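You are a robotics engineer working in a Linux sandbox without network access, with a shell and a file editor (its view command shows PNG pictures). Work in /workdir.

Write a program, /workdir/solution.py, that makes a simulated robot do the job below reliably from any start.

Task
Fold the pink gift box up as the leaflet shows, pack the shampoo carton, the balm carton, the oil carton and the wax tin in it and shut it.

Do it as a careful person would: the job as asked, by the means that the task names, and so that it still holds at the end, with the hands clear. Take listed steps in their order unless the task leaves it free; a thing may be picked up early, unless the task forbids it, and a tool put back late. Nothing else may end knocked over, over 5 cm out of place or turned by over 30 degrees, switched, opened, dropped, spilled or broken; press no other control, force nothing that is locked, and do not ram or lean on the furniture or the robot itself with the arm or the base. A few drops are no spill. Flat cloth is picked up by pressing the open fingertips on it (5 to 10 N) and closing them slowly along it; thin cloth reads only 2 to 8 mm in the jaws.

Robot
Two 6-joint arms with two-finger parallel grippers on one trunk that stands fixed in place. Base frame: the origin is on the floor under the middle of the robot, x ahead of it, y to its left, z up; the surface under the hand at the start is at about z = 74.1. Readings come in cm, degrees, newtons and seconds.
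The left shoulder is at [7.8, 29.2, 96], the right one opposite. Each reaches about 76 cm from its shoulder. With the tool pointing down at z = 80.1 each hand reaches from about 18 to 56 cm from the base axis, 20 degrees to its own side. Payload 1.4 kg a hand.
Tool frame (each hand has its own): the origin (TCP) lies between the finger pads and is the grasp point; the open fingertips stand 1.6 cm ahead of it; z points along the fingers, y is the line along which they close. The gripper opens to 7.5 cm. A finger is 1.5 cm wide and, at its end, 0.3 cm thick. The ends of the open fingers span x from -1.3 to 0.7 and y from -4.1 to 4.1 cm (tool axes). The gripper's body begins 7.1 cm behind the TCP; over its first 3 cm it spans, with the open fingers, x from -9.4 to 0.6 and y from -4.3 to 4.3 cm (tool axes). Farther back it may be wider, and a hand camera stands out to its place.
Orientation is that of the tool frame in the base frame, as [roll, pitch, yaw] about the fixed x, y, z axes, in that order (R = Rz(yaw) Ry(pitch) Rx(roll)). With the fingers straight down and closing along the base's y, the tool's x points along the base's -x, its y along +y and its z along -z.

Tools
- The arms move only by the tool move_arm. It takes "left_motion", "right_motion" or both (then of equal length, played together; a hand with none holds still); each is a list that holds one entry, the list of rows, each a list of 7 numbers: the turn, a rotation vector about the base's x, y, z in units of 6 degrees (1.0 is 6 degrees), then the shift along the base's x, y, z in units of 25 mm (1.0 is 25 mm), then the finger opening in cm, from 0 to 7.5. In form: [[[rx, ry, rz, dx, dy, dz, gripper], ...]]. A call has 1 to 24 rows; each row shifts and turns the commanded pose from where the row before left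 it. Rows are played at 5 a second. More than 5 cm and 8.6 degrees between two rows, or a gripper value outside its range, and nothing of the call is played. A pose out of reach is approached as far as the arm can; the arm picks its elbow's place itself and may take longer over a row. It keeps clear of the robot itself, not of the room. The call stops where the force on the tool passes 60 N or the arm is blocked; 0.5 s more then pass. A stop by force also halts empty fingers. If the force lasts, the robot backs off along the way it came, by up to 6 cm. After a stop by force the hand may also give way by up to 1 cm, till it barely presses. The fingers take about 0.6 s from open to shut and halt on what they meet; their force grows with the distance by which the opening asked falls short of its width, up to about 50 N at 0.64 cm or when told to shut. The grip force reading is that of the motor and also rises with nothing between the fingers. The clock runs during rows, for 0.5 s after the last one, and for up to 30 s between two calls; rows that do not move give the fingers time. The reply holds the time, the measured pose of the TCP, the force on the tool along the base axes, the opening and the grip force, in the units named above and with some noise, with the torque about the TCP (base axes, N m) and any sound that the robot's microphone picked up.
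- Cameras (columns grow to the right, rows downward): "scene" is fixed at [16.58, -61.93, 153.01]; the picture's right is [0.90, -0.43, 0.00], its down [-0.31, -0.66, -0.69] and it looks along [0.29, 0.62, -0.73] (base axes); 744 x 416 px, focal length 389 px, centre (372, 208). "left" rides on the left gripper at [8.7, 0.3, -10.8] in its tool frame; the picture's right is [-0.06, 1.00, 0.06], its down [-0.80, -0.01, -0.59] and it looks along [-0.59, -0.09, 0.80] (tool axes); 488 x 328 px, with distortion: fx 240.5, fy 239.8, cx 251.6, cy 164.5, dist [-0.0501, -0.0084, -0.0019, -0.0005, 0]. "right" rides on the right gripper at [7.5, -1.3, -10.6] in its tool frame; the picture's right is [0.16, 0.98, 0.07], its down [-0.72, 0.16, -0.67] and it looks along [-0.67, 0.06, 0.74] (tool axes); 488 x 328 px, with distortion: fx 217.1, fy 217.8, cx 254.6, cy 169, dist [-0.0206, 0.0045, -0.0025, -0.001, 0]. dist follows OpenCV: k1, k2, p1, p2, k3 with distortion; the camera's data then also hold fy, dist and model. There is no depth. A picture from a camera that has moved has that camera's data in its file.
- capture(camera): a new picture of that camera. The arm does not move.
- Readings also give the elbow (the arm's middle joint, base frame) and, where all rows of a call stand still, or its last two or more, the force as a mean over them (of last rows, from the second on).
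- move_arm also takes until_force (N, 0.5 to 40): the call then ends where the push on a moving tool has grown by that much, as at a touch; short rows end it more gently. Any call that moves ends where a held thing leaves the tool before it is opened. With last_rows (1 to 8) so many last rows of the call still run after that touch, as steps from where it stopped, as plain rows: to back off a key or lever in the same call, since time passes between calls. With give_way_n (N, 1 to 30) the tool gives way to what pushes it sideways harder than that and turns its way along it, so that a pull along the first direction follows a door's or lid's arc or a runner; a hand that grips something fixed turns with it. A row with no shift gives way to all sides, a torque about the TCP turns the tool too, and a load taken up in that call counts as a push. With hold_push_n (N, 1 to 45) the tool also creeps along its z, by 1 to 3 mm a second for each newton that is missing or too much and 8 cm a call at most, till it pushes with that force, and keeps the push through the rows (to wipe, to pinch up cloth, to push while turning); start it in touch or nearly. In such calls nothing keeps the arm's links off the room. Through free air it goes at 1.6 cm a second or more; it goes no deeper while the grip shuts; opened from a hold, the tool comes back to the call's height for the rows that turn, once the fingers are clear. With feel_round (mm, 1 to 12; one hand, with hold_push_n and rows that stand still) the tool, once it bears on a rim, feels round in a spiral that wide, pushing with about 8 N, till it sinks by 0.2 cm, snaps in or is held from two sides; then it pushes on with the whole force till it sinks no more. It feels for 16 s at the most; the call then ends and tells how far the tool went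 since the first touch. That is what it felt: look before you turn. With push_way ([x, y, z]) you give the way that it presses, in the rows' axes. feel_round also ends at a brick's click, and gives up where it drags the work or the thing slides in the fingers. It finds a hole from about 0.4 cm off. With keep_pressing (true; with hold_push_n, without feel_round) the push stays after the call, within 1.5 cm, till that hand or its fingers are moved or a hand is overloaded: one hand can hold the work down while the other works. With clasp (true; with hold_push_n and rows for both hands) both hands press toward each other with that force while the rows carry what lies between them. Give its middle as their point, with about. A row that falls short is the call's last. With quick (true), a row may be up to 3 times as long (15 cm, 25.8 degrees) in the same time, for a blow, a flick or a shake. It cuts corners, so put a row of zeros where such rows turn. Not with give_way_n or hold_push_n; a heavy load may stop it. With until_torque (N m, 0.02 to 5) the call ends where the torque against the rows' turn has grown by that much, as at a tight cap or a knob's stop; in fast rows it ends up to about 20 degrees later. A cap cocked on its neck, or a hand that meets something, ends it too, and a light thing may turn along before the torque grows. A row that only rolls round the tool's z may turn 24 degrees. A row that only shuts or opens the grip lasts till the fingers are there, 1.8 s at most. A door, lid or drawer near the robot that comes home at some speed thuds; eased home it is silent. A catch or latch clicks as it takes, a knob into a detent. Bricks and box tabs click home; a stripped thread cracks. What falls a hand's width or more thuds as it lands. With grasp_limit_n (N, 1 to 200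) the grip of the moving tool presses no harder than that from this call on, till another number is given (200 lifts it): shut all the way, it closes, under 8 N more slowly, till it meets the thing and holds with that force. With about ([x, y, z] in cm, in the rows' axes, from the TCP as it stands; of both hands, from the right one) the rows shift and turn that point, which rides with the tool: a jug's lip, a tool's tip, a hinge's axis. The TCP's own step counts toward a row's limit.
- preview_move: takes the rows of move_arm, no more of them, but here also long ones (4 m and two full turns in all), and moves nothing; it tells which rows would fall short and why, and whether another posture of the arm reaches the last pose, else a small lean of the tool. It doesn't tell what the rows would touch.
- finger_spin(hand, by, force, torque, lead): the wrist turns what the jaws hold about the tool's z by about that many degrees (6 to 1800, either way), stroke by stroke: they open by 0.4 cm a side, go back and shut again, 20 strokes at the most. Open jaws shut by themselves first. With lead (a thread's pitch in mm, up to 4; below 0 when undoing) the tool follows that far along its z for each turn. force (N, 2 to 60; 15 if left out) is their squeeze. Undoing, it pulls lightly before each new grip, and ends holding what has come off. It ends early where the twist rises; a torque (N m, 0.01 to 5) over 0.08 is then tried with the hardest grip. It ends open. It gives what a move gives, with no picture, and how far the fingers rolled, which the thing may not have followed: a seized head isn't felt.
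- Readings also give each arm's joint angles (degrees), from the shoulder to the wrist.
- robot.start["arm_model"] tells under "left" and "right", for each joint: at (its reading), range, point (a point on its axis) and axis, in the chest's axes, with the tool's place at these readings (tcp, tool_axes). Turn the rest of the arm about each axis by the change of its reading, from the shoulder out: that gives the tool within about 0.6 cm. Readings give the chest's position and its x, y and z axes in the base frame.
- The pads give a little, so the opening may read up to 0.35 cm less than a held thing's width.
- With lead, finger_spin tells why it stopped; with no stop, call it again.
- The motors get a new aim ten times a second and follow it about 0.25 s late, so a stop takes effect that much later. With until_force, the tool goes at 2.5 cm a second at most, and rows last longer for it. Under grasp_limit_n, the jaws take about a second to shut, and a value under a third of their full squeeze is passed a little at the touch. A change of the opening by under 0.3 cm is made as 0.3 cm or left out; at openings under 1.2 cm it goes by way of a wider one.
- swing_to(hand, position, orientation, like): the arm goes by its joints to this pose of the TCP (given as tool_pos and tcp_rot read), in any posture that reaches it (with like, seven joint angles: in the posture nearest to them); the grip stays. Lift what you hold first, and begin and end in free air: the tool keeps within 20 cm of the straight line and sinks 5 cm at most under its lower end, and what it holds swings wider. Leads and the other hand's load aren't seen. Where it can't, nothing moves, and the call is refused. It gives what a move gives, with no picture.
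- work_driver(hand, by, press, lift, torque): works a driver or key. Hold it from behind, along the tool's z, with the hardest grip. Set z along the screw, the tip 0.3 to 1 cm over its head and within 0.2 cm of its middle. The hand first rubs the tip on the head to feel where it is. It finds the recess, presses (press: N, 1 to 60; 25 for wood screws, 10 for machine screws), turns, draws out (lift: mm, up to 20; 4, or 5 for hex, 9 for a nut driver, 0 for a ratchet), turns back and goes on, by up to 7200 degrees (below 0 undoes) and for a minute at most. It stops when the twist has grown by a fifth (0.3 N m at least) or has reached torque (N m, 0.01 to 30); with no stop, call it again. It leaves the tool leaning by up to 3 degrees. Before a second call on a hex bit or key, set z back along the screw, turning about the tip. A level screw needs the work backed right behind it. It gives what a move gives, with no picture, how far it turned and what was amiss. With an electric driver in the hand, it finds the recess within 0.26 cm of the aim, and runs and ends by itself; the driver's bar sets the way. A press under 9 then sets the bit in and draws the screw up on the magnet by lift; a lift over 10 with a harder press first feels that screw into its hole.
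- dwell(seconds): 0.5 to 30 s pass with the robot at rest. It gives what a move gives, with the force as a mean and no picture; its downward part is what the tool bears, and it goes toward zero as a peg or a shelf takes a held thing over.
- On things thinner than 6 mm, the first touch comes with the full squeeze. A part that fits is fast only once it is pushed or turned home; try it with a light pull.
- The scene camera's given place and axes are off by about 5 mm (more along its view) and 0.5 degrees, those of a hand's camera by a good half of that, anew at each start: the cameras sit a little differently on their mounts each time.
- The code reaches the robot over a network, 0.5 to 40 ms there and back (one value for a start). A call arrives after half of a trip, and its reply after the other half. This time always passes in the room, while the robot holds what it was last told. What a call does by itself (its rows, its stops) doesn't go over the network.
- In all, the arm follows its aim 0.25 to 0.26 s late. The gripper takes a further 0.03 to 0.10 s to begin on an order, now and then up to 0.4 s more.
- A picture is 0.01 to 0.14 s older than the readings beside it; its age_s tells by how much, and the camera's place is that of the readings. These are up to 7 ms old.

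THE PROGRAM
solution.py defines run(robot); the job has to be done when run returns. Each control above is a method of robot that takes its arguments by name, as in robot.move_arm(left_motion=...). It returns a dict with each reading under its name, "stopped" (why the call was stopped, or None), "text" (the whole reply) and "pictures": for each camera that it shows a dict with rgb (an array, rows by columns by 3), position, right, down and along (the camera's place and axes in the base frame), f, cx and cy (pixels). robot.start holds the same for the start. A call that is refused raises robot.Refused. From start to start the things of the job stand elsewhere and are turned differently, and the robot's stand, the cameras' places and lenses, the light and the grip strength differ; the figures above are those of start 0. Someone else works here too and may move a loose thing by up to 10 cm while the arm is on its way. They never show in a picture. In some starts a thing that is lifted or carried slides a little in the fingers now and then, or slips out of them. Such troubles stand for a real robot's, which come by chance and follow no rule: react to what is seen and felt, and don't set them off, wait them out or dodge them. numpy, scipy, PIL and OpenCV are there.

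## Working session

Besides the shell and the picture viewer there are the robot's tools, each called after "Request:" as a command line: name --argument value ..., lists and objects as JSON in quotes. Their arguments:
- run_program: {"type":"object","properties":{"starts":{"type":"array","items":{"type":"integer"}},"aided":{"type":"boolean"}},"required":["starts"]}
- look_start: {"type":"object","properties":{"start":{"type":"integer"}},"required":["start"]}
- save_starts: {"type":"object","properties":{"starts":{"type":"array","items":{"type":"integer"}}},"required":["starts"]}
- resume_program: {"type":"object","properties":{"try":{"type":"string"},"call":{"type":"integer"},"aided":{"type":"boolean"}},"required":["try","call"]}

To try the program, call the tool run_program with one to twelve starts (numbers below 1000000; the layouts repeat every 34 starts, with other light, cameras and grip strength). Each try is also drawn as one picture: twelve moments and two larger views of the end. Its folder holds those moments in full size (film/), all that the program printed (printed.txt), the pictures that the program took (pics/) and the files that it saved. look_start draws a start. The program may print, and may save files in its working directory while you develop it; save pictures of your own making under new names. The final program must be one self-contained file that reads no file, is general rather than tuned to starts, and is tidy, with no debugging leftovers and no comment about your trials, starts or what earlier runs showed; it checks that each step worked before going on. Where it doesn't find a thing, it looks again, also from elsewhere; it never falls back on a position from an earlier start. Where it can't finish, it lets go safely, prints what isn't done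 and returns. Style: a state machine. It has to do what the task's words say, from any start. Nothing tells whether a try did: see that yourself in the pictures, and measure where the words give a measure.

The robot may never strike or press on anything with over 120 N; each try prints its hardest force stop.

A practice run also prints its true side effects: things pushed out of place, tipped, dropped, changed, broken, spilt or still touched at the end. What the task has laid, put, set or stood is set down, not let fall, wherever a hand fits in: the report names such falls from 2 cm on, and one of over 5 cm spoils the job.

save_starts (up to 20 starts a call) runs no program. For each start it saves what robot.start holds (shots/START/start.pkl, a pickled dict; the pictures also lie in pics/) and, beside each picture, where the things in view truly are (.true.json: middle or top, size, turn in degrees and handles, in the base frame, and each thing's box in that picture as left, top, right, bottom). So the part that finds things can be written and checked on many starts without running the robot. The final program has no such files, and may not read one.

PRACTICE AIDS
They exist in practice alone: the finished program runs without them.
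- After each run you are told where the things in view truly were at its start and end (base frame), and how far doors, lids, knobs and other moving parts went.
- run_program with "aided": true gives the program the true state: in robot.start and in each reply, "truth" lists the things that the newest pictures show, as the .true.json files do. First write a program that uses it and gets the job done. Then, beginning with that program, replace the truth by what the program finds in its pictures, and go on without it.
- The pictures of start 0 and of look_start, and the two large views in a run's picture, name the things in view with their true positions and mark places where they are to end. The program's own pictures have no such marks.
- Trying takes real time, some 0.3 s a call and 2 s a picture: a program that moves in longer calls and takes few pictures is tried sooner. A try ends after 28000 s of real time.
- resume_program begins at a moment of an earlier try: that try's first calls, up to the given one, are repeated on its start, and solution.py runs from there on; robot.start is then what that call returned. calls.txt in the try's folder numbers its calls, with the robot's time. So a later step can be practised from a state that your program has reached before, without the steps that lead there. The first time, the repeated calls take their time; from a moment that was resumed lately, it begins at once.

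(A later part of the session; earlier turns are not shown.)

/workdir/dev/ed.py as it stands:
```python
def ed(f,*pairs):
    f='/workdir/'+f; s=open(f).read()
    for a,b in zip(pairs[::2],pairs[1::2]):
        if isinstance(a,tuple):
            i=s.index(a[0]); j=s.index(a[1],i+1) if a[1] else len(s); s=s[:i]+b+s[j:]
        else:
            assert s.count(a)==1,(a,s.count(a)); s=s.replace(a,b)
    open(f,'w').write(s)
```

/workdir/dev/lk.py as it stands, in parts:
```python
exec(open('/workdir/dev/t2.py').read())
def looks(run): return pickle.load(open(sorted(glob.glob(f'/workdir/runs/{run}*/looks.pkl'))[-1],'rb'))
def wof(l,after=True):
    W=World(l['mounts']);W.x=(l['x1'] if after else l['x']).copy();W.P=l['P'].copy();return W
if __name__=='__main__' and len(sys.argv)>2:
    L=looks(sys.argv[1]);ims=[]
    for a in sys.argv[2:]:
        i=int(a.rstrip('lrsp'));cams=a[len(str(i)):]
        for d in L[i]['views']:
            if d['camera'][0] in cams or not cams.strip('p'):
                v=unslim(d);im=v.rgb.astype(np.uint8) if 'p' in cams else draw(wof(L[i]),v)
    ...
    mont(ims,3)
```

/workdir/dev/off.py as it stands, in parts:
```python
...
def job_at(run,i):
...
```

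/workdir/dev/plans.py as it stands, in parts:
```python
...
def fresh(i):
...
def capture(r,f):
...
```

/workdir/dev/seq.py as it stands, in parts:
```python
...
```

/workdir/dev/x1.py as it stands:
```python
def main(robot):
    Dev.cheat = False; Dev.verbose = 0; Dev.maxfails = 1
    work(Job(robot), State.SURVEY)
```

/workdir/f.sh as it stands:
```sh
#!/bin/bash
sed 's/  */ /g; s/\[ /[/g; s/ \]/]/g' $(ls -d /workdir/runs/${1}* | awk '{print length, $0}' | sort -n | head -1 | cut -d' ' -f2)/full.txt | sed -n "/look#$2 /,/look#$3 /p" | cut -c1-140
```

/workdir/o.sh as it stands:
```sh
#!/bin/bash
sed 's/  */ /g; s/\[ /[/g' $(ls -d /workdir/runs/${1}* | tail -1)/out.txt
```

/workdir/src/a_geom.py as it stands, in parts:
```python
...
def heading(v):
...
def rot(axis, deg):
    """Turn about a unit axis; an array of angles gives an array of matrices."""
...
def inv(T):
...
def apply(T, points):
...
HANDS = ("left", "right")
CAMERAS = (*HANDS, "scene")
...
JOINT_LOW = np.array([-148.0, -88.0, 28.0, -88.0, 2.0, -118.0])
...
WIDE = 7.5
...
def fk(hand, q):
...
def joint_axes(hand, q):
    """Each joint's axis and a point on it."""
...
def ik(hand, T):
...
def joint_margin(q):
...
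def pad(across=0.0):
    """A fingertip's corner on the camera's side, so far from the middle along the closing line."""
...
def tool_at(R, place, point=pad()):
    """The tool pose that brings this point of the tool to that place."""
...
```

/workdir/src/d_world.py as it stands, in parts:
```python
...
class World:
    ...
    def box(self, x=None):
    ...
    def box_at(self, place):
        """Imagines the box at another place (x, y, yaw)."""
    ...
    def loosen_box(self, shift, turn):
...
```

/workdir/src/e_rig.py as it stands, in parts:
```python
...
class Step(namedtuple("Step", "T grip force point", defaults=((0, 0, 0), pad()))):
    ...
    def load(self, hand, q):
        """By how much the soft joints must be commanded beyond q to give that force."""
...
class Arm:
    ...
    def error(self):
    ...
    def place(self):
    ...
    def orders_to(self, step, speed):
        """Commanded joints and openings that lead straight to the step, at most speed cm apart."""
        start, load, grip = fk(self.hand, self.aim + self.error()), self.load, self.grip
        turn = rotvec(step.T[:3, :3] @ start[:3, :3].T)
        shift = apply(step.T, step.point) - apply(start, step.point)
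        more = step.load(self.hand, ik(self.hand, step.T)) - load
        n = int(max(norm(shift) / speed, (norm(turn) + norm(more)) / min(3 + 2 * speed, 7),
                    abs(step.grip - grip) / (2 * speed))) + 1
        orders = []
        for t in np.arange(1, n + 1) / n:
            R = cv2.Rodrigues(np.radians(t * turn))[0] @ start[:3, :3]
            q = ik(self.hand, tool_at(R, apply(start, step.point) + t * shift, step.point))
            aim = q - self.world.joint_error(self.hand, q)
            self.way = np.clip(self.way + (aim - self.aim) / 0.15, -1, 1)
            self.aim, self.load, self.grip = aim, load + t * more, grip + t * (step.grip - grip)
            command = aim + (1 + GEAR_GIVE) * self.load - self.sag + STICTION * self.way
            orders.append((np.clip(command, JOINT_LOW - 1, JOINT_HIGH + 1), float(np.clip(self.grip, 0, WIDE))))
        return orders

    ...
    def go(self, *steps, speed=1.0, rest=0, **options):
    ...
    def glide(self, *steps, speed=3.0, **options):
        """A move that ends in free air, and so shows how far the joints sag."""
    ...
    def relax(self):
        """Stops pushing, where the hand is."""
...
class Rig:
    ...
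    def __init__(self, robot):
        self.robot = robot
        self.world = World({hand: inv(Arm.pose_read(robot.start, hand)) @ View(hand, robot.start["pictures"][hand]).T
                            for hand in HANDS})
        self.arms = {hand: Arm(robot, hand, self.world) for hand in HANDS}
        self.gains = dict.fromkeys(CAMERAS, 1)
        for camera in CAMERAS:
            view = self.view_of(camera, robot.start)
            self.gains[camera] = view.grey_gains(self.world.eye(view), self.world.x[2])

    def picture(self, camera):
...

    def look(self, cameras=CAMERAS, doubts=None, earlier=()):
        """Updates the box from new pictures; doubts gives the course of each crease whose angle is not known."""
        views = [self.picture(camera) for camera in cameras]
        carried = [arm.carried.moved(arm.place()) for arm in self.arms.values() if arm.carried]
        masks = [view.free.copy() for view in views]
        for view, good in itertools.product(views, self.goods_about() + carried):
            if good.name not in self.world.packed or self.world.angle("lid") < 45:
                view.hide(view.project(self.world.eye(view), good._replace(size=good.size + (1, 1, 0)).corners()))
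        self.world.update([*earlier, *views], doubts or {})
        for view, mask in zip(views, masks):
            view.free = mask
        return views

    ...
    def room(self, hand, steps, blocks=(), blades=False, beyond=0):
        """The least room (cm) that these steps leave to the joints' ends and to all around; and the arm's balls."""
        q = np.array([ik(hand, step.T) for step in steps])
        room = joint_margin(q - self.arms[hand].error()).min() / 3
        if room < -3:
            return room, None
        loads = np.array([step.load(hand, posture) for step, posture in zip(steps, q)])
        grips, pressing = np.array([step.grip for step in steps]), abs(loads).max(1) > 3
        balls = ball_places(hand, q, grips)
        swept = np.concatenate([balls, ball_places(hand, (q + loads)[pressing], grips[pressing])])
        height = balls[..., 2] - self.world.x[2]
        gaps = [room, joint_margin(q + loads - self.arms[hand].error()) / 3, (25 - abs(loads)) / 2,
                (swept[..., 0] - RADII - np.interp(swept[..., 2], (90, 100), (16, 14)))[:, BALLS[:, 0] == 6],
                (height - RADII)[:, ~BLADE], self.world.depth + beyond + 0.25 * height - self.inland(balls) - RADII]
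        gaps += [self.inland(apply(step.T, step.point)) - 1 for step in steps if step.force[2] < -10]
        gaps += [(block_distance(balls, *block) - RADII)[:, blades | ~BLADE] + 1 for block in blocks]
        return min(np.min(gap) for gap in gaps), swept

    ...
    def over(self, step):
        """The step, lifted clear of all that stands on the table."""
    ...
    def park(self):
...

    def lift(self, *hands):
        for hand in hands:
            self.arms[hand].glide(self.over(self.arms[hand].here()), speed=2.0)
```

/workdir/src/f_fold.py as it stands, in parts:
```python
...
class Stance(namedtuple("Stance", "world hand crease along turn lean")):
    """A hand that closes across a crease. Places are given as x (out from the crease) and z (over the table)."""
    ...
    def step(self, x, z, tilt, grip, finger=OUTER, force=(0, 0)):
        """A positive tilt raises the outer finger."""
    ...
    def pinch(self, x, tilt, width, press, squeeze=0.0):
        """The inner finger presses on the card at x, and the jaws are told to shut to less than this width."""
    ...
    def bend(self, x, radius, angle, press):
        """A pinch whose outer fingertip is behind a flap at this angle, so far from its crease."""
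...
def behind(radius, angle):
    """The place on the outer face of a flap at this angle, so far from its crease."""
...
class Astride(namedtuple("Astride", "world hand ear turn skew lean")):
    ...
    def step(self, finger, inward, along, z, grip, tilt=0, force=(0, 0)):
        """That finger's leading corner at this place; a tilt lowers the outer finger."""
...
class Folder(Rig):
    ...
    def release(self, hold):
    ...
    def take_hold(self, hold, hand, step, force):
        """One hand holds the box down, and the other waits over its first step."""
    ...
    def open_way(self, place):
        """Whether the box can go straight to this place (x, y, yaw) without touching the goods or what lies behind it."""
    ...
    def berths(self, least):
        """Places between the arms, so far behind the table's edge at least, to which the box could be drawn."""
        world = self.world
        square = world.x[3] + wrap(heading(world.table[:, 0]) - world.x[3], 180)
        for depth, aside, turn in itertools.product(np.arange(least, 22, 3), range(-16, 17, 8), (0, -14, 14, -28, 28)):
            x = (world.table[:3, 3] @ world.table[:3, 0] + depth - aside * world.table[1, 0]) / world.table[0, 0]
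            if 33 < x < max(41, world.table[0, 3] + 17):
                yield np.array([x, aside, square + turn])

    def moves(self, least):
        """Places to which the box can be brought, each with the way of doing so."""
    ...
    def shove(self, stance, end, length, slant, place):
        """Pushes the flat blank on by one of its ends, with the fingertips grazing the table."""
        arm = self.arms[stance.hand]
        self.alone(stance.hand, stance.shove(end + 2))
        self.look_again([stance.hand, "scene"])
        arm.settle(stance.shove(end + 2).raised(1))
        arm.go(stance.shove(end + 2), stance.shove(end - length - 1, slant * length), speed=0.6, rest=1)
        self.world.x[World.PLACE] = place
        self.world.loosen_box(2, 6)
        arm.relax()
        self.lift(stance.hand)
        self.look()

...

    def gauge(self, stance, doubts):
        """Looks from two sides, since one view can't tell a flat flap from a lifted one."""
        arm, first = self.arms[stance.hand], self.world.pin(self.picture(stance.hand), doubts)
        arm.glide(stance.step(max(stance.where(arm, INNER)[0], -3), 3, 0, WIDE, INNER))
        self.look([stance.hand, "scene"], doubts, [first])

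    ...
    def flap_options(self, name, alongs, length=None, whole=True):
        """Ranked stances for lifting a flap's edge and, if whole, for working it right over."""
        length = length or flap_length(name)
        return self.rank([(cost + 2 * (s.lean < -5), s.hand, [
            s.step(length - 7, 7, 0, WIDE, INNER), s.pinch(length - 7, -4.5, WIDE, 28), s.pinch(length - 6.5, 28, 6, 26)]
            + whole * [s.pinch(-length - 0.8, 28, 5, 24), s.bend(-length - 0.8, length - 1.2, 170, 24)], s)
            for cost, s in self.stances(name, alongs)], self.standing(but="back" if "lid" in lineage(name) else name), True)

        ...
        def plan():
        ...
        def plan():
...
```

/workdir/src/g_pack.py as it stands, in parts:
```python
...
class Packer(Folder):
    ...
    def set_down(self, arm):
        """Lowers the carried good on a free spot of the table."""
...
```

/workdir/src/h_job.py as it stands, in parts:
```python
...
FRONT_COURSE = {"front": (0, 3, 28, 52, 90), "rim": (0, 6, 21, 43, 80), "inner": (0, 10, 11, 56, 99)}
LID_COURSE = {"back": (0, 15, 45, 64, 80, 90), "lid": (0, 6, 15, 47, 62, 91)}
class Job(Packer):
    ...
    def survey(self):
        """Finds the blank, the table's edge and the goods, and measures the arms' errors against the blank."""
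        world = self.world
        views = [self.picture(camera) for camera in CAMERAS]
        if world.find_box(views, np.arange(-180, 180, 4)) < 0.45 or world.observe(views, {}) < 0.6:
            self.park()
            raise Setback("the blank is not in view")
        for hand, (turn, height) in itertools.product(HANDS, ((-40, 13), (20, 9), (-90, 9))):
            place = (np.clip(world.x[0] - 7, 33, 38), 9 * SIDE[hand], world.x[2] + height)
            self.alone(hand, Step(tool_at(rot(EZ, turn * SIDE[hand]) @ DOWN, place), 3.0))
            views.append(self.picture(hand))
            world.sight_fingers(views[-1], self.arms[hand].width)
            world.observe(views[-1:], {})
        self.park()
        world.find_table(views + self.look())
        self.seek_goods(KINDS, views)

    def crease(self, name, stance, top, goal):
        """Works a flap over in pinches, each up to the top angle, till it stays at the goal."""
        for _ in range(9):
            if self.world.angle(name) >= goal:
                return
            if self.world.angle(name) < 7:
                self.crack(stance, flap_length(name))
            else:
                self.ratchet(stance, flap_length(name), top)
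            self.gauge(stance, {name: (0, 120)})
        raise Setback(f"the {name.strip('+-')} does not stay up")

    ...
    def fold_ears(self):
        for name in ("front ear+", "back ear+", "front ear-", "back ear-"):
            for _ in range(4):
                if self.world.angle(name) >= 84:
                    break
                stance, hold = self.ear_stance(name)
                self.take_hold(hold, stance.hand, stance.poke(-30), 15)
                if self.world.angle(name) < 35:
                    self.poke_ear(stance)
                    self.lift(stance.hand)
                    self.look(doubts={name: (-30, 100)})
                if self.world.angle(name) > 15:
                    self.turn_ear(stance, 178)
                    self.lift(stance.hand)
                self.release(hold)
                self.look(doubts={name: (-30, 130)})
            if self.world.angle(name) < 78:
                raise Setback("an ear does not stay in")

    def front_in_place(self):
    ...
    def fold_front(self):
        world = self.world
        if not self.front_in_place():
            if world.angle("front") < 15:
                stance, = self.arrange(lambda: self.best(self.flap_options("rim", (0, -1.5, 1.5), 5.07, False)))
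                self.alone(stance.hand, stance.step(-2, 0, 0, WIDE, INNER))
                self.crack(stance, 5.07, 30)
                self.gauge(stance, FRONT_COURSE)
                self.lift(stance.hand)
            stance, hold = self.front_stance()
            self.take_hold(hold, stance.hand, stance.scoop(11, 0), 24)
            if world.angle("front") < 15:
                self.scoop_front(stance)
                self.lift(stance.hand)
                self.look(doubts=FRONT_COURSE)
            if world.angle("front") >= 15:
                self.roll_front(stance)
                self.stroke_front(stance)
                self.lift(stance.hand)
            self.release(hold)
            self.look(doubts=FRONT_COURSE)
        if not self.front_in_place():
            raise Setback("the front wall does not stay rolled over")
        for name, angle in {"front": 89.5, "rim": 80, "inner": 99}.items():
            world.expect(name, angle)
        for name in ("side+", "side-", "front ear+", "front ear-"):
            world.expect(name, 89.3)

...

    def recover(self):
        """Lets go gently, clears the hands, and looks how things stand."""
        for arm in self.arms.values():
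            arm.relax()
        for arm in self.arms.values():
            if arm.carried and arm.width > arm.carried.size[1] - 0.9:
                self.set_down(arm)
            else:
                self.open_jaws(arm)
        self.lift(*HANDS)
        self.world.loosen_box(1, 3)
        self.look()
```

```bash
cd /workdir; ls runs | tail -2; for d in $(ls runs | tail -2); do ./o.sh $d | grep -v -E '^ (press|ratchet)' | cut -c1-120; done
```

```text
054_start14
054_start9
== survey
CK survey c24 t=31 box=39.6,-3.4,-9,t0
 cpu 3
== fold_side
 crack right side+ -3 90 4 4.7
 look#4 c43 rs 0.91 [-0.7 -1.2 0. -2.1] s+:7/10
 crack right side+ -3 90 4 4.7
 look#6 c57 rs 0.90 [-0.8 -1.2 0.1 -1.3] s+:9/17
 look#7 c69 rs 0.85 [-0.8 -1.2 0.1 -1.2] s+:12/29
 look#8 c82 rs 0.91 [-0.7 -1.1 0.1 -2. ] s+:40/38
 look#9 c96 rs 0.91 [-0.7 -1.1 0.1 -2.1] s+:44/43
 look#10 c112 rs 0.91 [-0.7 -1.1 0. -2.1] s+:73/73
 look#11 c124 rs 0.87 [-0.7 -1.1 -0. -2. ] s+:81/80
 look#12 c128 lrs 0.94 [-0.7 -1.2 0. -2. ] be+:-6/-6 fe+:-6/-6
CK fold_side c128 t=154 be+=-6 fe+=-6 s+=80 box=39.2,-3.3,-9,t0
 cpu 6
== fold_side
 crack right side- -3 -90 -3 4.7
 look#15 c146 rs 0.92 [-0.9 -1.5 0.1 -2.2] s-:4/3
 crack right side- -3 -90 -3 4.7
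 look#17 c159 rs 0.91 [-0.9 -1.5 0.2 -2.1] s-:1/5
 crack right side- -3 -90 -3 4.7
 look#19 c172 rs 0.93 [-0.9 -1.5 0.2 -2.1] s-:12/15
 look#20 c185 rs 0.92 [-0.8 -1.6 0.2 -1.2] s-:21/25
 look#21 c197 rs 0.94 [-0.8 -1.6 0.2 -1.3] s-:34/35
 look#22 c209 rs 0.94 [-0.9 -1.5 0.2 -1.5] s-:45/41
 look#23 c225 rs 0.92 [-1. -1.5 0.2 -1.7] s-:79/76
 >> stopped in row 12 (right hand): the force on the tool passed its limit at 72 N (the readings are from after the stop
SETBACK the right arm was stopped play ['fold_side', 'crease', 'f']
 cpu 5
== recover
 look#24 c242 lrs 0.58 [-0.8 -1.6 0.2 -1.9] s-:79/104
 cpu 1
== fold_side
SETBACK the box has been moved look_again ['fold_side', 'look_again']
 cpu 1
END call 248 t=294 s-=76 be+=-6 fe+=-6 s+=79 box=46.7,-3.0,-7,t0
== survey
CK survey c24 t=30 box=49.7,-18.2,14,t0
 cpu 3
== fold_side
 crack right side- -3 -90 26 4.7
 look#6 c54 rs 0.93 [-0.9 0.5 0.1 1.6] s-:0/0
 crack right side- -3 -90 26 4.7
 look#8 c72 rs 0.94 [-0.9 0.6 0.2 1.1] s-:1/0
 crack right side- -3 -90 26 4.7
 look#10 c87 rs 0.84 [-0.9 0.6 0.2 1.3] s-:3/11
 crack right side- -3 -90 26 4.7
 look#12 c102 rs 0.93 [-0.9 0.7 0.2 1.5] s-:17/16
 look#13 c115 rs 0.93 [-0.9 0.7 0.2 1.5] s-:28/28
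 look#14 c127 rs 0.93 [-0.9 0.7 0.2 1.4] s-:37/36
 look#15 c142 rs 0.81 [-0.9 0.7 0.2 1.4] s-:63/61
 >> stopped in row 4 (right hand): the force on the tool passed its limit at 68 N (the readings are from after the stop)
SETBACK the right arm was stopped play ['fold_side', 'crease', 'f']
 cpu 6
== recover
 look#16 c163 lrs 0.37 [-0.8 0.9 -0.3 0.1] s-:63/83
 cpu 1
== fold_side
SETBACK the hands have no room for the next step arrange ['fold_side', 'arrange']
 cpu 0
END call 163 t=188 s-=83 be-=-1 fe-=-1 box=56.2,-11.6,14,t6
```

```bash
cd /workdir && ./f.sh 054_start14 22 24; ./f.sh 054_start9 15 16;  ./f.sh 054_start9 0 6; ./f.sh 054_start14 14 15; grep -h ">>" runs/054*/out.txt
```

```text
 look#22 c209 rs 0.94 [-0.9 -1.5 0.2 -1.5] s-:45/41
 ratchet right side- -3 -90 -3 4.7 165
 r [-5.6 3.2 1.2] m [0.1 0.2 0.1] F [1 2 0] g7.5/0 
 r [-5.6 3.2 1.2] m [0. 0.2 0.1] F [1 0 0] g7.5/0 
 r [-5.5 3.1 1.1] m [0.1 0.1 0.] F [0 0 0] g7.5/0 
 r [-6. 3. 0.4] m [-0.4 0. 0.1] F [1 -1 -25] g7.5/0 
 r [-6. 3.1 0.5] m [-0.4 0.1 0.2] F [1 -1 -25] g6.9/14 
 r [-6. 3.1 0.5] m [-0.4 0.1 0.2] F [0 1 -23] g6.1/9 s-=64
 r [-4.6 3.1 0.6] m [1. 0.1 0.3] F [-1 0 -24] g4.6/1 s-=94
 r [-4.6 3.1 0.7] m [1.1 0.1 0.4] F [0 1 -24] g3.3/0 s-=109
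 r [-7.1 3. 1.3] m [-0.6 0. 0.7] F [-1 -1 -22] g1.8/3 be-=-7 fe-=-7 s-=139
 r [-4.8 3.1 0.9] m [0.8 0.1 0.6] F [-4 -2 -24] g3.7/0 be-=0 fe-=0 s-=105
 r [-6.1 3.1 0.6] m [-0.5 0.1 0.3] F [0 0 -23] g7.4/0 s-=76
 r [-6.1 2.9 2.8] m [-0.1 -0.1 0.3] F [-1 -1 1] g7.5/0 
 r [-6.4 2.8 2.8] m [-0.2 -0.2 -0.2] F [-1 -4 1] g7.5/0 
 look#23 c225 rs 0.92 [-1. -1.5 0.2 -1.7] s-:79/76
 ratchet right side- -3 -90 -3 4.7 165
 r [-3.6 2.8 1.2] m [0.1 -0.2 0.1] F [1 1 0] g7.5/0 
 r [-3.5 3. 1.2] m [0.1 -0. 0.1] F [0 1 -1] g7.5/0 
 r [-3.9 3.2 0.3] m [-0.3 0.2 0.] F [-1 -2 -24] g7.5/0 
 >> stopped in row 12 (right hand): the force on the tool passed its limit at 72 N (the readings are from after the stop); the commanded pos
 r [-4. 3.4 1.9] m [1. 0.4 1.2] F [-1 -4 -3] g5.0/0 s-=113
SETBACK the right arm was stopped play ['fold_side', 'crease', 'f']
 cpu 5
== recover
 l [-16.4 38.1 17.6] m [-0. -0. 0.1] F [-2 -1 -1] g3.0/0 
 r [-4.2 2.9 1.9] m [-0.1 0.4 -0.] F [-2 -5 -1] g3.3/0 s-=116 box=41.6,-3.0,-10,t0
 l [-16.3 37.9 17.7] m [0.1 -0.2 0.1] F [1 0 0] g3.0/0 s-=119
 l [-16.2 37.9 17.8] m [0.1 -0. 0.2] F [1 -1 0] g4.1/0 
 l [-16.2 37.9 19.9] m [0. -0. 0.1] F [0 0 0] g4.1/0 
 r [-3.8 3.7 1.8] m [0.4 0.8 -0.1] F [7 7 -5] g2.8/2 s-=122 box=42.0,-2.5,-11,t0
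 r [-3.3 4.2 1.6] m [0.4 0.5 -0.2] F [3 3 -3] g3.8/0 s-=110 box=42.4,-2.3,-11,t0
 r [-2.8 5. 1.6] m [0.5 0.8 -2.] F [2 1 -2] g3.8/0 s-=104 box=43.4,-1.8,-11,t0
 l [-16. 37.8 20.] m [0.1 -0.1 0.1] F [0 1 0] g4.1/0 
 r [-2.9 4.9 1.7] m [-0.1 -0.1 -5.8] F [-1 -1 -5] g3.8/0 
 look#24 c242 lrs 0.58 [-0.8 -1.6 0.2 -1.9] s-:79/104
 look#15 c142 rs 0.81 [-0.9 0.7 0.2 1.4] s-:63/61
 ratchet right side- -3 -90 26 4.7 165
 r [-4.4 3.2 1.2] m [-0. 0.2 0.1] F [1 0 0] g7.5/0 
 r [-4.4 3.2 1.2] m [0. 0.2 0.1] F [1 -1 0] g7.5/0 
 r [-4.3 3. 1.2] m [0.2 0. 0.1] F [0 0 0] g7.5/0 
 r [-4.7 3.1 0.3] m [-0.3 0.1 0.] F [-1 -1 -25] g7.4/0 
 r [-4.4 3. 0.3] m [0. 0. 0.] F [1 0 -25] g6.2/0 s-=73
 r [-4.2 3.1 0.4] m [0.2 0.1 0.2] F [2 0 -24] g5.0/0 s-=96
 r [-4.6 3. 0.7] m [-0.2 0. 0.4] F [3 1 -25] g4.9/0 s-=106
 >> stopped in row 4 (right hand): the force on the tool passed its limit at 68 N (the readings are from after the stop); the commanded pose
 r [-6.1 3.5 1.4] m [-0.5 0.5 0.8] F [7 -1 -4] g3.6/2 s-=121 box=50.2,-12.4,11,t0
SETBACK the right arm was stopped play ['fold_side', 'crease', 'f']
 cpu 6
== recover
 l [-7.3 50.5 17.2] m [-0. 0.1 -0.] F [1 1 0] g3.0/0 
 r [-5.8 3.5 1.5] m [0.3 -0.1 0.1] F [-4 -1 -2] g2.6/2 s-=129
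 l [-7.3 50.5 17.2] m [0. 0. -0.] F [0 1 0] g3.0/0 
 l [-7.3 50.5 17.1] m [-0.1 0. -0.1] F [1 0 1] g4.1/0 
 l [-7.2 50.6 18.9] m [0.1 0.1 -0.2] F [0 0 0] g4.1/0 
 r [-6. 3.5 1.5] m [-0.2 0.1 -0.] F [1 -1 -4] g2.6/2 
 r [-5.9 3.5 1.4] m [0.1 -0. -0.1] F [-1 -1 -2] g3.6/1 s-=117
 r [-5. 3. 1.9] m [0.9 -0.5 -1.5] F [-2 0 1] g3.6/0 s-=86 box=53.6,-11.9,13,t0
 l [-7.2 50.7 18.7] m [0.1 0.1 -0.2] F [1 -1 0] g4.1/0 s-=82 box=54.1,-11.8,13,t0
 r [-1.5 2.8 5.3] m [3.5 -0.3 -2.2] F [1 0 0] g3.6/0 box=56.2,-11.6,14,t6
 look#16 c163 lrs 0.37 [-0.8 0.9 -0.3 0.1] s-:63/83
 look#0 c21 lrs 0.93 [-0.7 0.5 -0.1 1.1] 
 look#1 c24 lrs 0.93 [-0.8 0.5 -0.1 1.2] 
CK survey c24 t=30 box=49.7,-18.2,14,t0
 cpu 3
== fold_side
 r [-3.1 -20.1 7.1] m [-0.4 -0.1 -0.5] F [3 -1 0] g0.2/0 
 look#2 c27 rs 0.87 [-0.7 0.6 -0.1 1.2] 
 r [-2.7 -20.2 1.4] m [0. -0.2 0.4] F [0 0 0] g0.2/0 
 r [-2.7 -20.1 1.1] m [-0. -0.2 0.1] F [0 0 1] g0.2/0 
 r [-2.7 -20.1 1.] m [-0. -0.1 0.] F [0 1 -1] g0.2/0 
 r [-4.7 -12.5 0.1] m [0.7 -1.5 0.1] F [0 3 -1] g0.2/0 box=48.0,-13.0,10,t0
 r [-2.1 -18.7 0.] m [-0.2 -0.2 -0.1] F [-3 1 2] g0.2/0 
 r [-2.3 -18.6 7.4] m [-0.2 0.1 -0.1] F [0 0 1] g0.2/0 
 look#3 c36 lrs 0.93 [-0.8 0.5 -0.1 1.2] 
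 r [-10.6 2.8 7.4] m [0. -0.2 -0.1] F [-1 0 0] g7.5/0 
 look#4 c40 lrs 0.95 [-0.8 0.6 -0.1 1.2] 
 crack right side- -3 -90 26 4.7
 r [-6.9 3. 2.6] m [-0.1 -0. 0.1] F [0 1 -1] g7.5/0 
 look#5 c42 r 0.93 [-0.8 0.6 0.1 1.2] 
 r [-6.9 3.1 1.] m [-0. 0.1 -0.1] F [0 0 0] g7.5/0 
 r [-6.7 3. 0.8] m [0.2 0. 0.5] F [-1 1 -8] g7.5/0 
 r [-7.1 3. 0.2] m [-0.3 0. -0.1] F [-7 -1 -26] g7.4/0 
 r [-7.1 2.9 0.1] m [-0.2 -0.1 -0.2] F [-3 -1 -27] g7.4/0 
 r [-7.2 2.9 0.1] m [-0.4 -0.1 -0.2] F [-2 -1 -27] g6.8/11 
 r [-7.6 2.8 0.7] m [0.7 -0.2 0.4] F [7 2 -30] g5.4/0 box=48.4,-12.9,10,t0
 r [-7.6 2.8 0.7] m [0.8 -0.2 0.4] F [4 1 -28] g6.3/0 
 r [-8.2 2.9 2.2] m [-0.3 -0.1 -0.3] F [-1 0 0] g7.5/0 
 r [-7.8 3.1 3.2] m [0.2 0.1 0.2] F [-2 0 0] g7.5/0 
 look#6 c54 rs 0.93 [-0.9 0.5 0.1 1.6] s-:0/0
 look#14 c134 r 0.94 [-0.7 -1.3 0. -2.] 
 r [-7. 2.9 1.1] m [-0.2 -0.1 0.] F [0 1 0] g7.5/0 
 r [-6.9 3. 1.1] m [-0.1 0. 0.] F [0 1 0] g7.5/0 
 r [-7.1 3.3 0.9] m [-0.3 0.3 0.6] F [-1 1 -7] g7.5/0 
 r [-7.5 3.4 0.4] m [-0.7 0.4 0.1] F [-1 0 -29] g7.5/0 
 r [-7.5 3.3 0.4] m [-0.7 0.3 0.1] F [0 -1 -30] g7.0/23 
 r [-8.2 3.1 0.7] m [0.1 0.1 0.4] F [8 2 -28] g5.4/0 s-=3 box=39.9,-3.2,-9,t0
 r [-8.2 3.1 0.7] m [0.1 0.1 0.4] F [4 0 -27] g6.2/0 
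 r [-8.7 3. 2.5] m [-0.1 -0. -0.] F [-1 -1 0] g7.5/0 
 r [-8.4 3. 3.1] m [0.1 -0. 0.1] F [0 -1 0] g7.5/0 
 look#15 c146 rs 0.92 [-0.9 -1.5 0.1 -2.2] s-:4/3
  >> stopped in row 12 (right hand): the force on the tool passed its limit at 72 N (the readings are from after the stop); the commanded pose is now the measured one
  >> stopped in row 4 (right hand): the force on the tool passed its limit at 68 N (the readings are from after the stop); the commanded pose is now the measured one
```

```bash
cd /workdir && cat > /tmp/a.py <<'E'
exec(open('/workdir/dev/off.py').read())
for run,l,st,a in (('054_start14',23,(-3,-90,-3),79),('054_start9',15,(-3,-90,26),63)):
    r=job_at(run,l);W=r.world;s=Stance(W,'right','side-',*st);arm=r.arms['right'];L=4.74
    edge=behind(L,a);x=max(max(edge[0],.3)+.5-WIDE,-L-.8);rad=min(L-1.2,.15-.5*x);print(x,rad)
    arm.orders_to(s.pinch(x,5,WIDE,24) if a>70 else s.pinch(x,28,4.9,24),1)
    for an in np.linspace(100,165,6):
        o=arm.orders_to(s.bend(x,rad,an,24),.5);print(an,len(o),arm.aim.round(),o[-1][0].round(),round(o[-1][1],1),fk('right',o[-1][0])[:3,3].round(1))
E
python3 /tmp/a.py; cat runs/054_start14/printed.txt | head; sed -n 228,232p runs/054_start14/calls.txt
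```

```text
-5.54 2.92
100.0 9 [ 43.  74.  39.  82.  67. -41.] [ 43.  82.  41.  68.  69. -44.] 5.9 [36.1  2.1 68.1]
113.0 1 [ 42.  79.  31.  88.  66. -42.] [ 42.  87.  33.  72.  69. -45.] 5.2 [37.   2.1 67.6]
126.0 1 [ 42.  82.  26.  90.  66. -43.] [ 42.  90.  27.  74.  70. -46.] 4.6 [37.9  2.2 67.3]
139.0 1 [ 42.  79.  30.  87.  67. -42.] [ 42.  87.  32.  70.  72. -45.] 3.9 [38.3  2.3 67.6]
152.0 2 [ 43.  73.  43.  78.  70. -40.] [ 43.  80.  45.  63.  74. -42.] 3.3 [37.7  2.1 68. ]
165.0 4 [ 45.  64.  58.  65.  76. -36.] [ 46.  71.  61.  53.  78. -37.] 2.9 [36.1  1.7 68.8]
-4.718889085227235 2.5094445426136174
100.0 1 [ 21.  72.  45.  87.  59. -82.] [ 20.  80.  48.  74.  65. -85.] 5.0 [ 44.4 -12.7  68.1]
113.0 1 [ 20.  77.  35.  93.  59. -83.] [ 20.  86.  37.  79.  65. -85.] 4.5 [ 45.3 -12.4  67.3]
126.0 2 [ 20.  81.  29.  96.  59. -83.] [ 20.  89.  31.  81.  65. -86.] 3.9 [ 46.2 -12.2  66.9]
139.0 2 [ 20.  78.  34.  92.  59. -83.] [ 20.  85.  37.  76.  66. -86.] 3.3 [ 46.7 -12.2  67.2]
152.0 2 [ 21.  70.  49.  81.  60. -82.] [ 20.  77.  52.  67.  67. -85.] 2.8 [ 45.9 -12.4  67.8]
165.0 4 [ 21.  58.  69.  62.  61. -81.] [ 21.  66.  73.  54.  68. -83.] 2.4 [ 43.6 -13.1  68.8]
228 270.1 s move_arm
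229 272.9 s move_arm
230 273.6 s move_arm
231 274.9 s move_arm
232 276.2 s move_arm
```

```bash
cd /workdir && for f in runs/051_start14/out.txt runs/054_start14/full.txt runs/054_start9/full.txt; do python3 - $f <<'E'
import sys,re
t=re.sub(r' +',' ',open(sys.argv[1]).read()).replace('[ ','[').split(' crack ')[1:]
for b in t:
    L=b.split('\n');k=[i for i,l in enumerate(L) if 'look#' in l];S=[l for l in L[k[0]+1:k[1]] if re.search(r'-[123]\d\] g',l)]
    f=lambda l:re.sub(r' m \[.*?\]','',l)[3:]
    print(len(S)-3,f(S[-4]),'|',f(S[-3]),'|',f(S[-2]),'|',L[k[1]].split()[-1])
E
done
```

```text
1 [7.4 -3.1 0.2] F [3 -2 -28] g7.4/0  | [7.5 -3. 0.2] F [0 -1 -26] g6.9/17  | [7.1 -2.6 -0.3] F [-6 -2 -26] g5.7/12 s+=33 | s+:15/11
2 [-7.5 3.3 0.6] F [-2 0 -32] g7.5/0  | [-7.4 3.1 0.5] F [2 0 -32] g6.9/22  | [-8.1 3.1 1.2] F [7 1 -31] g5.6/10 s-=35 box=38.5,-2.9,-11,t0 | s-:19/12
2 [7.4 -2.9 0.2] F [-1 -3 -25] g7.5/1  | [7.4 -2.9 0.2] F [0 -1 -27] g7.0/23  | [7. -2.4 -0.3] F [-6 -2 -27] g5.7/18 s+=33 | s+:7/10
2 [7.2 -2.9 0.3] F [0 -1 -25] g7.5/0  | [7.2 -2.9 0.3] F [0 0 -27] g7.0/23  | [6.9 -2.3 -0.2] F [-6 -3 -26] g5.5/5 s+=44 box=39.2,-3.2,-10,t0 | s+:9/17
1 [-7.5 3.4 0.4] F [-1 0 -29] g7.5/0  | [-7.5 3.3 0.4] F [0 -1 -30] g7.0/23  | [-8.2 3.1 0.7] F [8 2 -28] g5.4/0 s-=3 box=39.9,-3.2,-9,t0 | s-:4/3
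1 [-7.4 3.2 0.3] F [0 1 -29] g7.5/0  | [-7.5 3.2 0.3] F [1 0 -29] g6.9/16  | [-8. 3. 0.6] F [6 2 -28] g5.4/0 s-=5 box=40.6,-3.2,-9,t0 | s-:1/5
1 [-7.3 3.3 0.3] F [-2 0 -30] g7.5/0  | [-7.4 3.3 0.3] F [-1 -1 -29] g6.9/15  | [-7.6 3. 0.7] F [6 2 -27] g5.7/17 s-=40 | s-:12/15
2 [-7.1 2.9 0.1] F [-3 -1 -27] g7.4/0  | [-7.2 2.9 0.1] F [-2 -1 -27] g6.8/11  | [-7.6 2.8 0.7] F [7 2 -30] g5.4/0 box=48.4,-12.9,10,t0 | s-:0/0
4 [-7.1 2.9 0. ] F [0 -1 -24] g7.5/0  | [-7.1 2.9 0. ] F [-1 0 -24] g7.0/20  | [-7.6 2.7 0.6] F [8 1 -27] g5.4/0 box=49.2,-12.8,11,t0 | s-:1/0
3 [-7.3 3. -0. ] F [-1 0 -25] g7.4/0  | [-7.3 2.9 -0. ] F [0 0 -26] g6.8/10  | [-7.7 2.7 0.7] F [7 2 -29] g5.6/10 s-=34 box=49.5,-12.7,11,t0 | s-:3/11
3 [-7.3 2.9 -0.1] F [-2 0 -27] g7.5/0  | [-7.2 2.9 -0.1] F [-1 0 -26] g6.8/7  | [-7.6 2.5 0.6] F [9 0 -29] g5.5/0 s-=42 box=49.9,-12.7,11,t0 | s-:17/16
```

```bash
cd /workdir && python3 - <<'E'
exec(open('dev/ed.py').read())
ed('src/e_rig.py',
'''        more = step.load(self.hand, ik(self.hand, step.T)) - load
''','''        goal = ik(self.hand, step.T)
        more = step.load(self.hand, goal) - load
''',
"abs(step.grip - grip) / (2 * speed))) + 1","abs(step.grip - grip) / (2 * speed), abs(goal - self.error() - self.aim)[2] / (2.5 + 3 * speed))) + 1",
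"(25 - abs(loads)) / 2,\n","(25 - abs(loads)) / 2,\n                (q[:, 2] - JOINT_LOW[2] - 12 * pressing) / 3,\n",
("    def lift(self",None),
'''    def lift(self, *hands):
        """Takes the hands straight up, leaning them back where the arm could not follow else."""
        for hand in hands:
            here = self.arms[hand].here()
            axis = joint_axes(hand, self.arms[hand].read)[0][1]
            ups = [self.over(here._replace(T=tool_at(rot(axis, -lean) @ here.T[:3, :3], apply(here.T, pad()))))
                   for lean in (0, 10, 20, 35, -15)]
            self.arms[hand].glide(max(ups, key=lambda up: min(joint_margin(ik(hand, up.T)), 2)), speed=2.0)
''',
'''        self.gains = dict.fromkeys(CAMERAS, 1)
''','''        self.gains = dict.fromkeys(CAMERAS, 1)
        self.doubts = {}   # the courses of the creases that are being worked on
''',
("    def look(self","        views = [self.picture"),'''    def inspect(self, cameras=CAMERAS, earlier=()):
        """A look that finds out anew how the creases stand that are being worked on."""
        return self.look(cameras, self.doubts, earlier)

    def look(self, cameras=CAMERAS, doubts=None, earlier=()):
        """Updates the box from new pictures; doubts gives the course of each crease whose angle is not known."""
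''')
ed('src/f_fold.py',"def gauge(self, stance, doubts):","def gauge(self, stance):","self.picture(stance.hand), doubts)","self.picture(stance.hand), self.doubts)",
'self.look([stance.hand, "scene"], doubts, [first])','self.inspect([stance.hand, "scene"], [first])',
"+ whole * [s.pinch(-length - 0.8, 28, 5, 24), s.bend(-length - 0.8, length - 1.2, 170, 24)], s)",
"+ whole * [s.bend(-length - 0.8, 0.55 + length / 2, angle, 24) for angle in (126, 170)], s)")
ed('src/h_job.py',
'''        for _ in range(9):
''','''        self.doubts = {name: (0, 120)}
        for _ in range(14):
''',"self.gauge(stance, {name: (0, 120)})","self.gauge(stance)",
'''            for _ in range(4):
                if self.world.angle(name) >= 84:''','''            self.doubts = {name: (-45, 130)}
            for _ in range(4):
                if self.world.angle(name) >= 84:''',
"self.look(doubts={name: (-30, 100)})","self.inspect()","self.look(doubts={name: (-30, 130)})","self.inspect()",
'''        world = self.world
        if not self.front_in_place():''','''        world, self.doubts = self.world, FRONT_COURSE
        if not self.front_in_place():''',"self.gauge(stance, FRONT_COURSE)","self.gauge(stance)",
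'''                self.look(doubts=FRONT_COURSE)
            if''','''                self.inspect()
            if''','''            self.look(doubts=FRONT_COURSE)''','''            self.inspect()''',
'''        for name, angle in {"front": 89.5''','''        self.doubts = {}
        for name, angle in {"front": 89.5''',
'''        arm = self.arms[stance.hand]
        self.take_hold(hold, stance.hand, stance.heave''','''        arm, self.doubts = self.arms[stance.hand], LID_COURSE
        self.take_hold(hold, stance.hand, stance.heave''',
'''                self.release(hold)
                self.look(doubts=LID_COURSE)
''','''                self.release(hold)
                self.doubts = LID_COURSE
                self.inspect()
''',
("    def recover(self",None),'''    def recover(self):
        """Lets go gently, clears the hands, and looks how things stand."""
        for arm in self.arms.values():
            arm.relax()
        for arm in self.arms.values():
            if arm.carried and arm.width > arm.carried.size[1] - 0.9:
                self.set_down(arm)
            arm.carried = None
            arm.go(arm.here()._replace(grip=min(arm.width + 3.5, WIDE)), speed=0.5, grasp_limit_n=200)
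        self.lift(*HANDS)
        self.park()
        self.world.loosen_box(1.5, 4)
        if self.world.angle("back") > 3 and self.doubts is not LID_COURSE:
            self.look(doubts=LID_COURSE)
        self.inspect()
''')
E
export OMP_NUM_THREADS=1 OPENBLAS_NUM_THREADS=1; (python3 dev/seq.py 1 3 6 8 9 10 14 > /tmp/o0 & python3 dev/seq.py 16 21 22 27 29 31 33 > /tmp/o1; wait); cat /tmp/o0 /tmp/o1
```

```text
1 D(46,-8,-10) side2 D(43,-8,4) backE+ D(46,-8,4) shut 11s
3 D(48,-16,-20) side2 D(48,-16,22) backE+ D(48,-16,8) wing- 13s
6 side1:FAIL side2:FAIL front ear+:FAIL back ear+:FAIL D(43,8,-1) wing+ 9s
8 S(49,-11,30) side1 D(47,-8,27) side2 D(44,-16,-15) frontE+ D(44,-16,13) backE+ D(47,-16,-1) wing- D(50,-16,-1) shut 28s
9 S(47,-13,9) side1 D(42,-16,6) side2 D(42,-16,-8) frontE+ D(42,-16,6) backE+ 16s
10 D(41,-8,2) backE+ D(44,-8,2) shut 17s
14 D(37,0,0) backE+ D(40,0,0) wing- 15s
16 side1:FAIL D(48,-8,18) side2 front ear+:FAIL 9s
21 S(48,-2,13) side1 D(46,0,13) side2 D(43,-8,-1) frontE+ D(40,-8,-1) backE+ D(43,-8,-1) shut 14s
22 D(38,8,186) side2 D(41,8,186) wing+ D(45,8,186) shut 11s
27 side1:FAIL D(47,-16,2) side2 D(44,-16,-12) frontE+ D(44,-16,16) backE+ D(44,-16,2) wing- D(48,-16,2) shut 20s
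29 D(37,-16,29) frontE+:-9 D(40,-16,29) backE-:-5 D(34,-16,15) back:-9 D(40,-16,1) wing- 30s
31 D(42,0,0) side2 D(45,0,0) wing- D(49,0,0) shut 13s
33 D(42,-8,0) frontE+ D(39,-8,0) backE+ D(43,-8,0) shut 13s
```

```bash
cd /workdir && sed -i 's/Dev.maxfails = 1/Dev.maxfails = 2/' dev/x1.py && ./mk.py x1; cat > /tmp/a.py <<'E'
exec(open('/workdir/dev/plans.py').read())
for i in (6,16,27,29):
    r=fresh(i);W=r.world;plan=capture(r,r.fold_side)[0]
    print(i,W.x[W.PLACE].round(),W.table[0,3].round(),heading(W.table[:,0]),round(W.depth),{n[:4]:apply(inv(W.box()),g.place())[:2].round().tolist() for n,g in W.goods.items()})
    if i!=29:
      for pl,m in r.moves(7):
        o=r.open_way(pl)
        with W.box_at(pl): print('  ',pl.round(),int(o),np.round(plan()[0]),end='')
      print()
E
python3 /tmp/a.py | sed 's/  */ /g'
```

```text
6 [51. 5. 0.] 27.0 -1.5000000000000002 42 {'balm': [-13.0, -42.0], 'sham': [-7.0, 39.0], 'oil ': [9.0, -40.0], 'wax ': [-18.0, -10.0]}
 [51. 11. 0.] 0 -14.0 [50. 11. -6.] 0 -inf [52. 11. 6.] 0 -5.0 [51. 17. 0.] 0 -13.0 [ 49. 16. -12.] 0 -18.0 [53. 16. 12.] 0 -2.0 [51. -1. 0.] 1 -inf [50. -1. -6.] 0 -inf [52. -1. 6.] 1 -inf [51. -7. 0.] 1 -inf [ 50. -6. -12.] 0 -4.0 [52. -6. 12.] 0 -inf
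16 [52. -6. 18.] 35.0 4.5 37 {'balm': [-10.0, -38.0], 'sham': [-14.0, -26.0], 'oil ': [-2.0, 36.0], 'wax ': [3.0, 49.0]}
 [50. -0. 18.] 0 -1.0 [50. -1. 12.] 0 -1.0 [51. -0. 24.] 0 -1.0 [49. 6. 18.] 0 -1.0 [47. 4. 6.] 0 -1.0 [51. 5. 30.] 0 -1.0 [ 54. -12. 18.] 1 -inf [ 53. -11. 12.] 1 -inf [ 55. -11. 24.] 0 -inf [ 56. -17. 18.] 0 -inf [ 55. -16. 6.] 0 -inf [ 57. -16. 30.] 0 -inf
27 [ 51. -15. 12.] 34.0 1.5000000000000002 37 {'balm': [-8.0, -31.0], 'sham': [14.0, 48.0], 'oil ': [4.0, -26.0], 'wax ': [8.0, 40.0]}
 [50. -9. 12.] 0 -inf [ 49. -10. 7.] 0 -inf [51. -9. 18.] 0 -inf [49. -3. 12.] 0 -1.0 [47. -5. 1.] 0 -1.0 [51. -4. 24.] 0 -1.0 [ 53. -21. 12.] 0 -inf [ 52. -21. 7.] 0 -inf [ 53. -20. 18.] 0 -inf [ 54. -27. 12.] 0 -inf [ 52. -26. 1.] 0 -inf [ 55. -25. 24.] 0 -inf
29 [ 41. -14. 41.] 24.0 1.0 39 {'balm': [37.0, 32.0], 'sham': [-18.0, -25.0], 'oil ': [-22.0, -13.0], 'wax ': [20.0, 18.0]}
```

Request:
run_program --starts '[14]' --aided true

```text
start 14: the program ran to its end; ended at 649 s after 520 calls; force stops 1, the hardest at 60 N; side effects: care box front is still touched; care box inner is still touched; picture: runs/055_start14/film.png
truly, at the start (base frame, cm): pink gift box middle [39.6, -3.4, 74.2], turned -9.0 degrees; shampoo carton middle [37.3, -35.5, 75.2], turned -90.0 degrees; pink gift box inside top [39.6, -3.3, 74.4], turned -9.0 degrees; balm carton middle [54.0, 34.3, 75.1], turned 18.0 degrees; oil carton middle [52.1, -31.5, 75.1], turned -6.0 degrees; wax tin middle [44.3, 46.0, 75.2], turned -179.0 degrees; pink gift box left lid wing middle [32.6, 18.8, 74.2], turned to 0.0 degrees (shut 90.0, open 0.0); pink gift box lid middle [42.9, 16.8, 74.2], turned to 0.0 degrees (shut 90.0, open 0.0); pink gift box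 left back ear middle [29.9, 8.8, 74.2], turned to 0.0 degrees (shut 90.0, open 0.0); pink gift box lid flap middle [44.4, 26.3, 74.2], turned to 0.0 degrees (shut 90.0, open 0.0); pink gift box back wall middle [41.3, 7.0, 74.2], turned to -0.0 degrees (shut 90.0, open 0.0); pink gift box left front ear middle [26.5, -12.2, 74.2], turned to -0.0 degrees (shut 90.0, open 0.0); pink gift box wall top middle [37.5, -16.5, 74.2], turned to -0.0 degrees (shut 90.0, open 0.0); pink gift box right lid wing middle [53.3, 15.5, 74.2], turned to 0.0 degrees (shut 90.0, open 0.0); pink gift box front wall middle [37.9, -13.8, 74.2], turned to -0.0 degrees (shut 90.0, open 0.0); pink gift box inner wall middle [37.0, -19.1, 74.2], turned to 0.0 degrees (shut 90.0, open 0.0)
truly, at the end (base frame, cm): pink gift box middle [39.4, -6.3, 77.2], turned 0.0 degrees; shampoo carton middle [37.3, -35.5, 75.2], turned -90.0 degrees; pink gift box inside top [39.4, -6.1, 77.3], turned 0.0 degrees; balm carton middle [54.0, 34.3, 75.1], turned 18.0 degrees; oil carton middle [52.1, -31.5, 75.1], turned -6.0 degrees; wax tin middle [44.3, 46.0, 75.2], turned -179.0 degrees; pink gift box inner wall middle [39.5, -12.1, 82.7], turned to 105.6 degrees (shut 90.0, open 0.0); pink gift box wall top middle [39.5, -14.0, 83.8], turned to 20.1 degrees (shut 90.0, open 0.0); pink gift box front wall middle [39.5, -14.2, 81.2], turned to 80.2 degrees (shut 90.0, open 0.0); pink gift box left back ear middle [32.8, 1.8, 78.1], turned to 91.0 degrees (shut 90.0, open 0.0); pink gift box back wall middle [39.4, 4.1, 75.3], turned to 5.5 degrees (shut 90.0, open 0.0); pink gift box right back ear middle [46.0, 1.7, 77.9], turned to 92.8 degrees (shut 90.0, open 0.0); pink gift box right side middle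 [48.7, -5.8, 79.4], turned to 88.4 degrees (shut 90.0, open 0.0); pink gift box left side middle [30.2, -5.9, 79.6], turned to 88.4 degrees (shut 90.0, open 0.0); pink gift box lid middle [39.3, 14.0, 74.8], turned to 4.0 degrees (shut 90.0, open 0.0); pink gift box left lid wing middle [28.8, 14.3, 74.9], turned to 0.1 degrees (shut 90.0, open 0.0)
truly, parts that move: pink gift box left lid wing turns from 90 (shut) to 0 (open) degrees: 0 at the start, 0 to 0.1 on the way, 0.1 at the end; pink gift box lid turns from 90 (shut) to 0 (open) degrees: 0 at the start, 0 to 4.5 on the way, 4 at the end; pink gift box left back ear turns from 90 (shut) to 0 (open) degrees: 0 at the start, -26.2 to 172 on the way, 91 at the end; pink gift box lid flap turns from 90 (shut) to 0 (open) degrees: 0 at the start, 0 to 0 on the way, 0 at the end; pink gift box back wall turns from 90 (shut) to 0 (open) degrees: -0 at the start, -0.4 to 15.6 on the way, 5.5 at the end; pink gift box left front ear turns from 90 (shut) to 0 (open) degrees: -0 at the start, -25.9 to 172 on the way, 88.8 at the end; pink gift box wall top turns from 90 (shut) to 0 (open) degrees: -0 at the start, -0.1 to 49.9 on the way, 20.1 at the end; pink gift box right lid wing turns from 90 (shut) to 0 (open) degrees: 0 at the start, 0 to 0.1 on the way, 0.1 at the end
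```

```bash
cd /workdir; cat > dev/brief.py <<'E'
import sys,re,glob
ds=sorted(glob.glob('/workdir/runs/*'));run=sys.argv[1] if len(sys.argv)>1 else ds[-1].split('/')[-1][:3]
for d in sorted(glob.glob(f'/workdir/runs/{run}*')):
    print('#####',d.split('/')[-1],end='')
    for l in open(d+'/out.txt'):
        l=re.sub(' +',' ',l).strip().replace('[ ','[');w=l.split()
        if not w or w[0] in('cpu','press','ratchet','turn_ear','stroke_front','bear_down'): continue
        if w[0]=='==': print('\n'+w[1]+':',end=' ')
        elif w[0]=='CK': print('OK',w[2],w[-1],end=' ')
        elif w[0].startswith('look#'):
            e=[float(x) for x in re.search(r'\[(.*?)\]',l)[1].split()]
            print(w[0][4:],*([w[3]] if float(w[3])<.5 else []),*([e] if max(map(abs,e[:3]))>3 else []),l.split(']')[1].strip(),end=' ')
        elif w[0] in('crack','poke_ear'): print(w[0][:4].upper(),w[1][0],*w[-4:][w[0]!='crack':][:3],end=' ')
        elif w[0]=='>>': print('>>',l[3:90],end=' ')
        else: print(('\n' if w[0] in('END','Traceback','File') else '')+l[:170],end=' ')
    print()
E
python3 dev/brief.py
```

```text
##### 055_start14
survey: OK c24 box=39.6,-3.4,-9,t0 
fold_side: CRAC r -3 90 4 #4 s+:3/9 CRAC r -3 90 4 #5 s+:4/9 #6 s+:8/17 #7 s+:28/28 #8 s+:37/35 #9 s+:40/38 #10 s+:43/42 #11 s+:56/56 #12 s+:76/76 #13 s+:82/82 #14 be+:-8/-7 fe+:-6/-6 OK c154 box=38.8,-3.1,-10,t0 
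fold_side: CRAC r 0 -90 -3 >> stopped in row 6 (right hand): the force on the tool passed its limit at 60 N (the read SETBACK the right arm was stopped play ['fold_side', 'crease', 'f'] 
recover: #17 s-:1/1 
fold_side: CRAC r 0 -90 -3 #20 s-:8/10 #21 s-:28/25 #22 s-:36/35 #23 s-:55/57 #24 s-:77/78 #25 s-:84/84 #26 be-:-12/-12 fe-:-11/-11 OK c267 box=39.6,-3.0,-9,t0 
fold_ears: POKE r 90 0 36 #29 fe+:47/45 #31 fe+:93/94 drag [39.2 -8. -1. ] POKE l -90 0 36 #36 be+:44/44 #38 be+:88/93 POKE r 90 0 36 #41 fe-:47/46 #43 fe-:90/92 POKE l -90 0 36 #46 be-:48/47 #48 be-:89/91 OK c410 box=39.7,-6.4,1,t0 
fold_front: CRAC r 90 12 5.1 #50 rim:-1/0 front:2/0 inner:4/6 scoop_front right front 0 90 4 #52 rim:29/6 front:4/2 inner:25/53 #53 rim:25/6 front:4/2 inner:29/53 SETBACK the front wall does not stay rolled over fold_front ['fold_front'] 
recover: #54 rim:27/6 front:17/2 inner:21/53 
fold_front: #55 rim:28/6 front:13/2 inner:23/53 scoop_front right front 0 90 4 #56 rim:26/6 front:41/42 inner:18/36 roll_front right front 0 90 4 #57 be-:85/91 back:0/6 fe-:94/89 rim:59/20 front:81/80 inner:74/106 fe+:94/89 s+:82/88 SETBACK the front wall does not stay rolled over fold_front ['fold_front'] 
END call 520 t=649 lid=4 be-=91 back=6 fe-=89 rim=20 front=80 inner=106 s-=88 be+=93 fe+=89 s+=88 box=39.4,-6.3,0,t12 
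```

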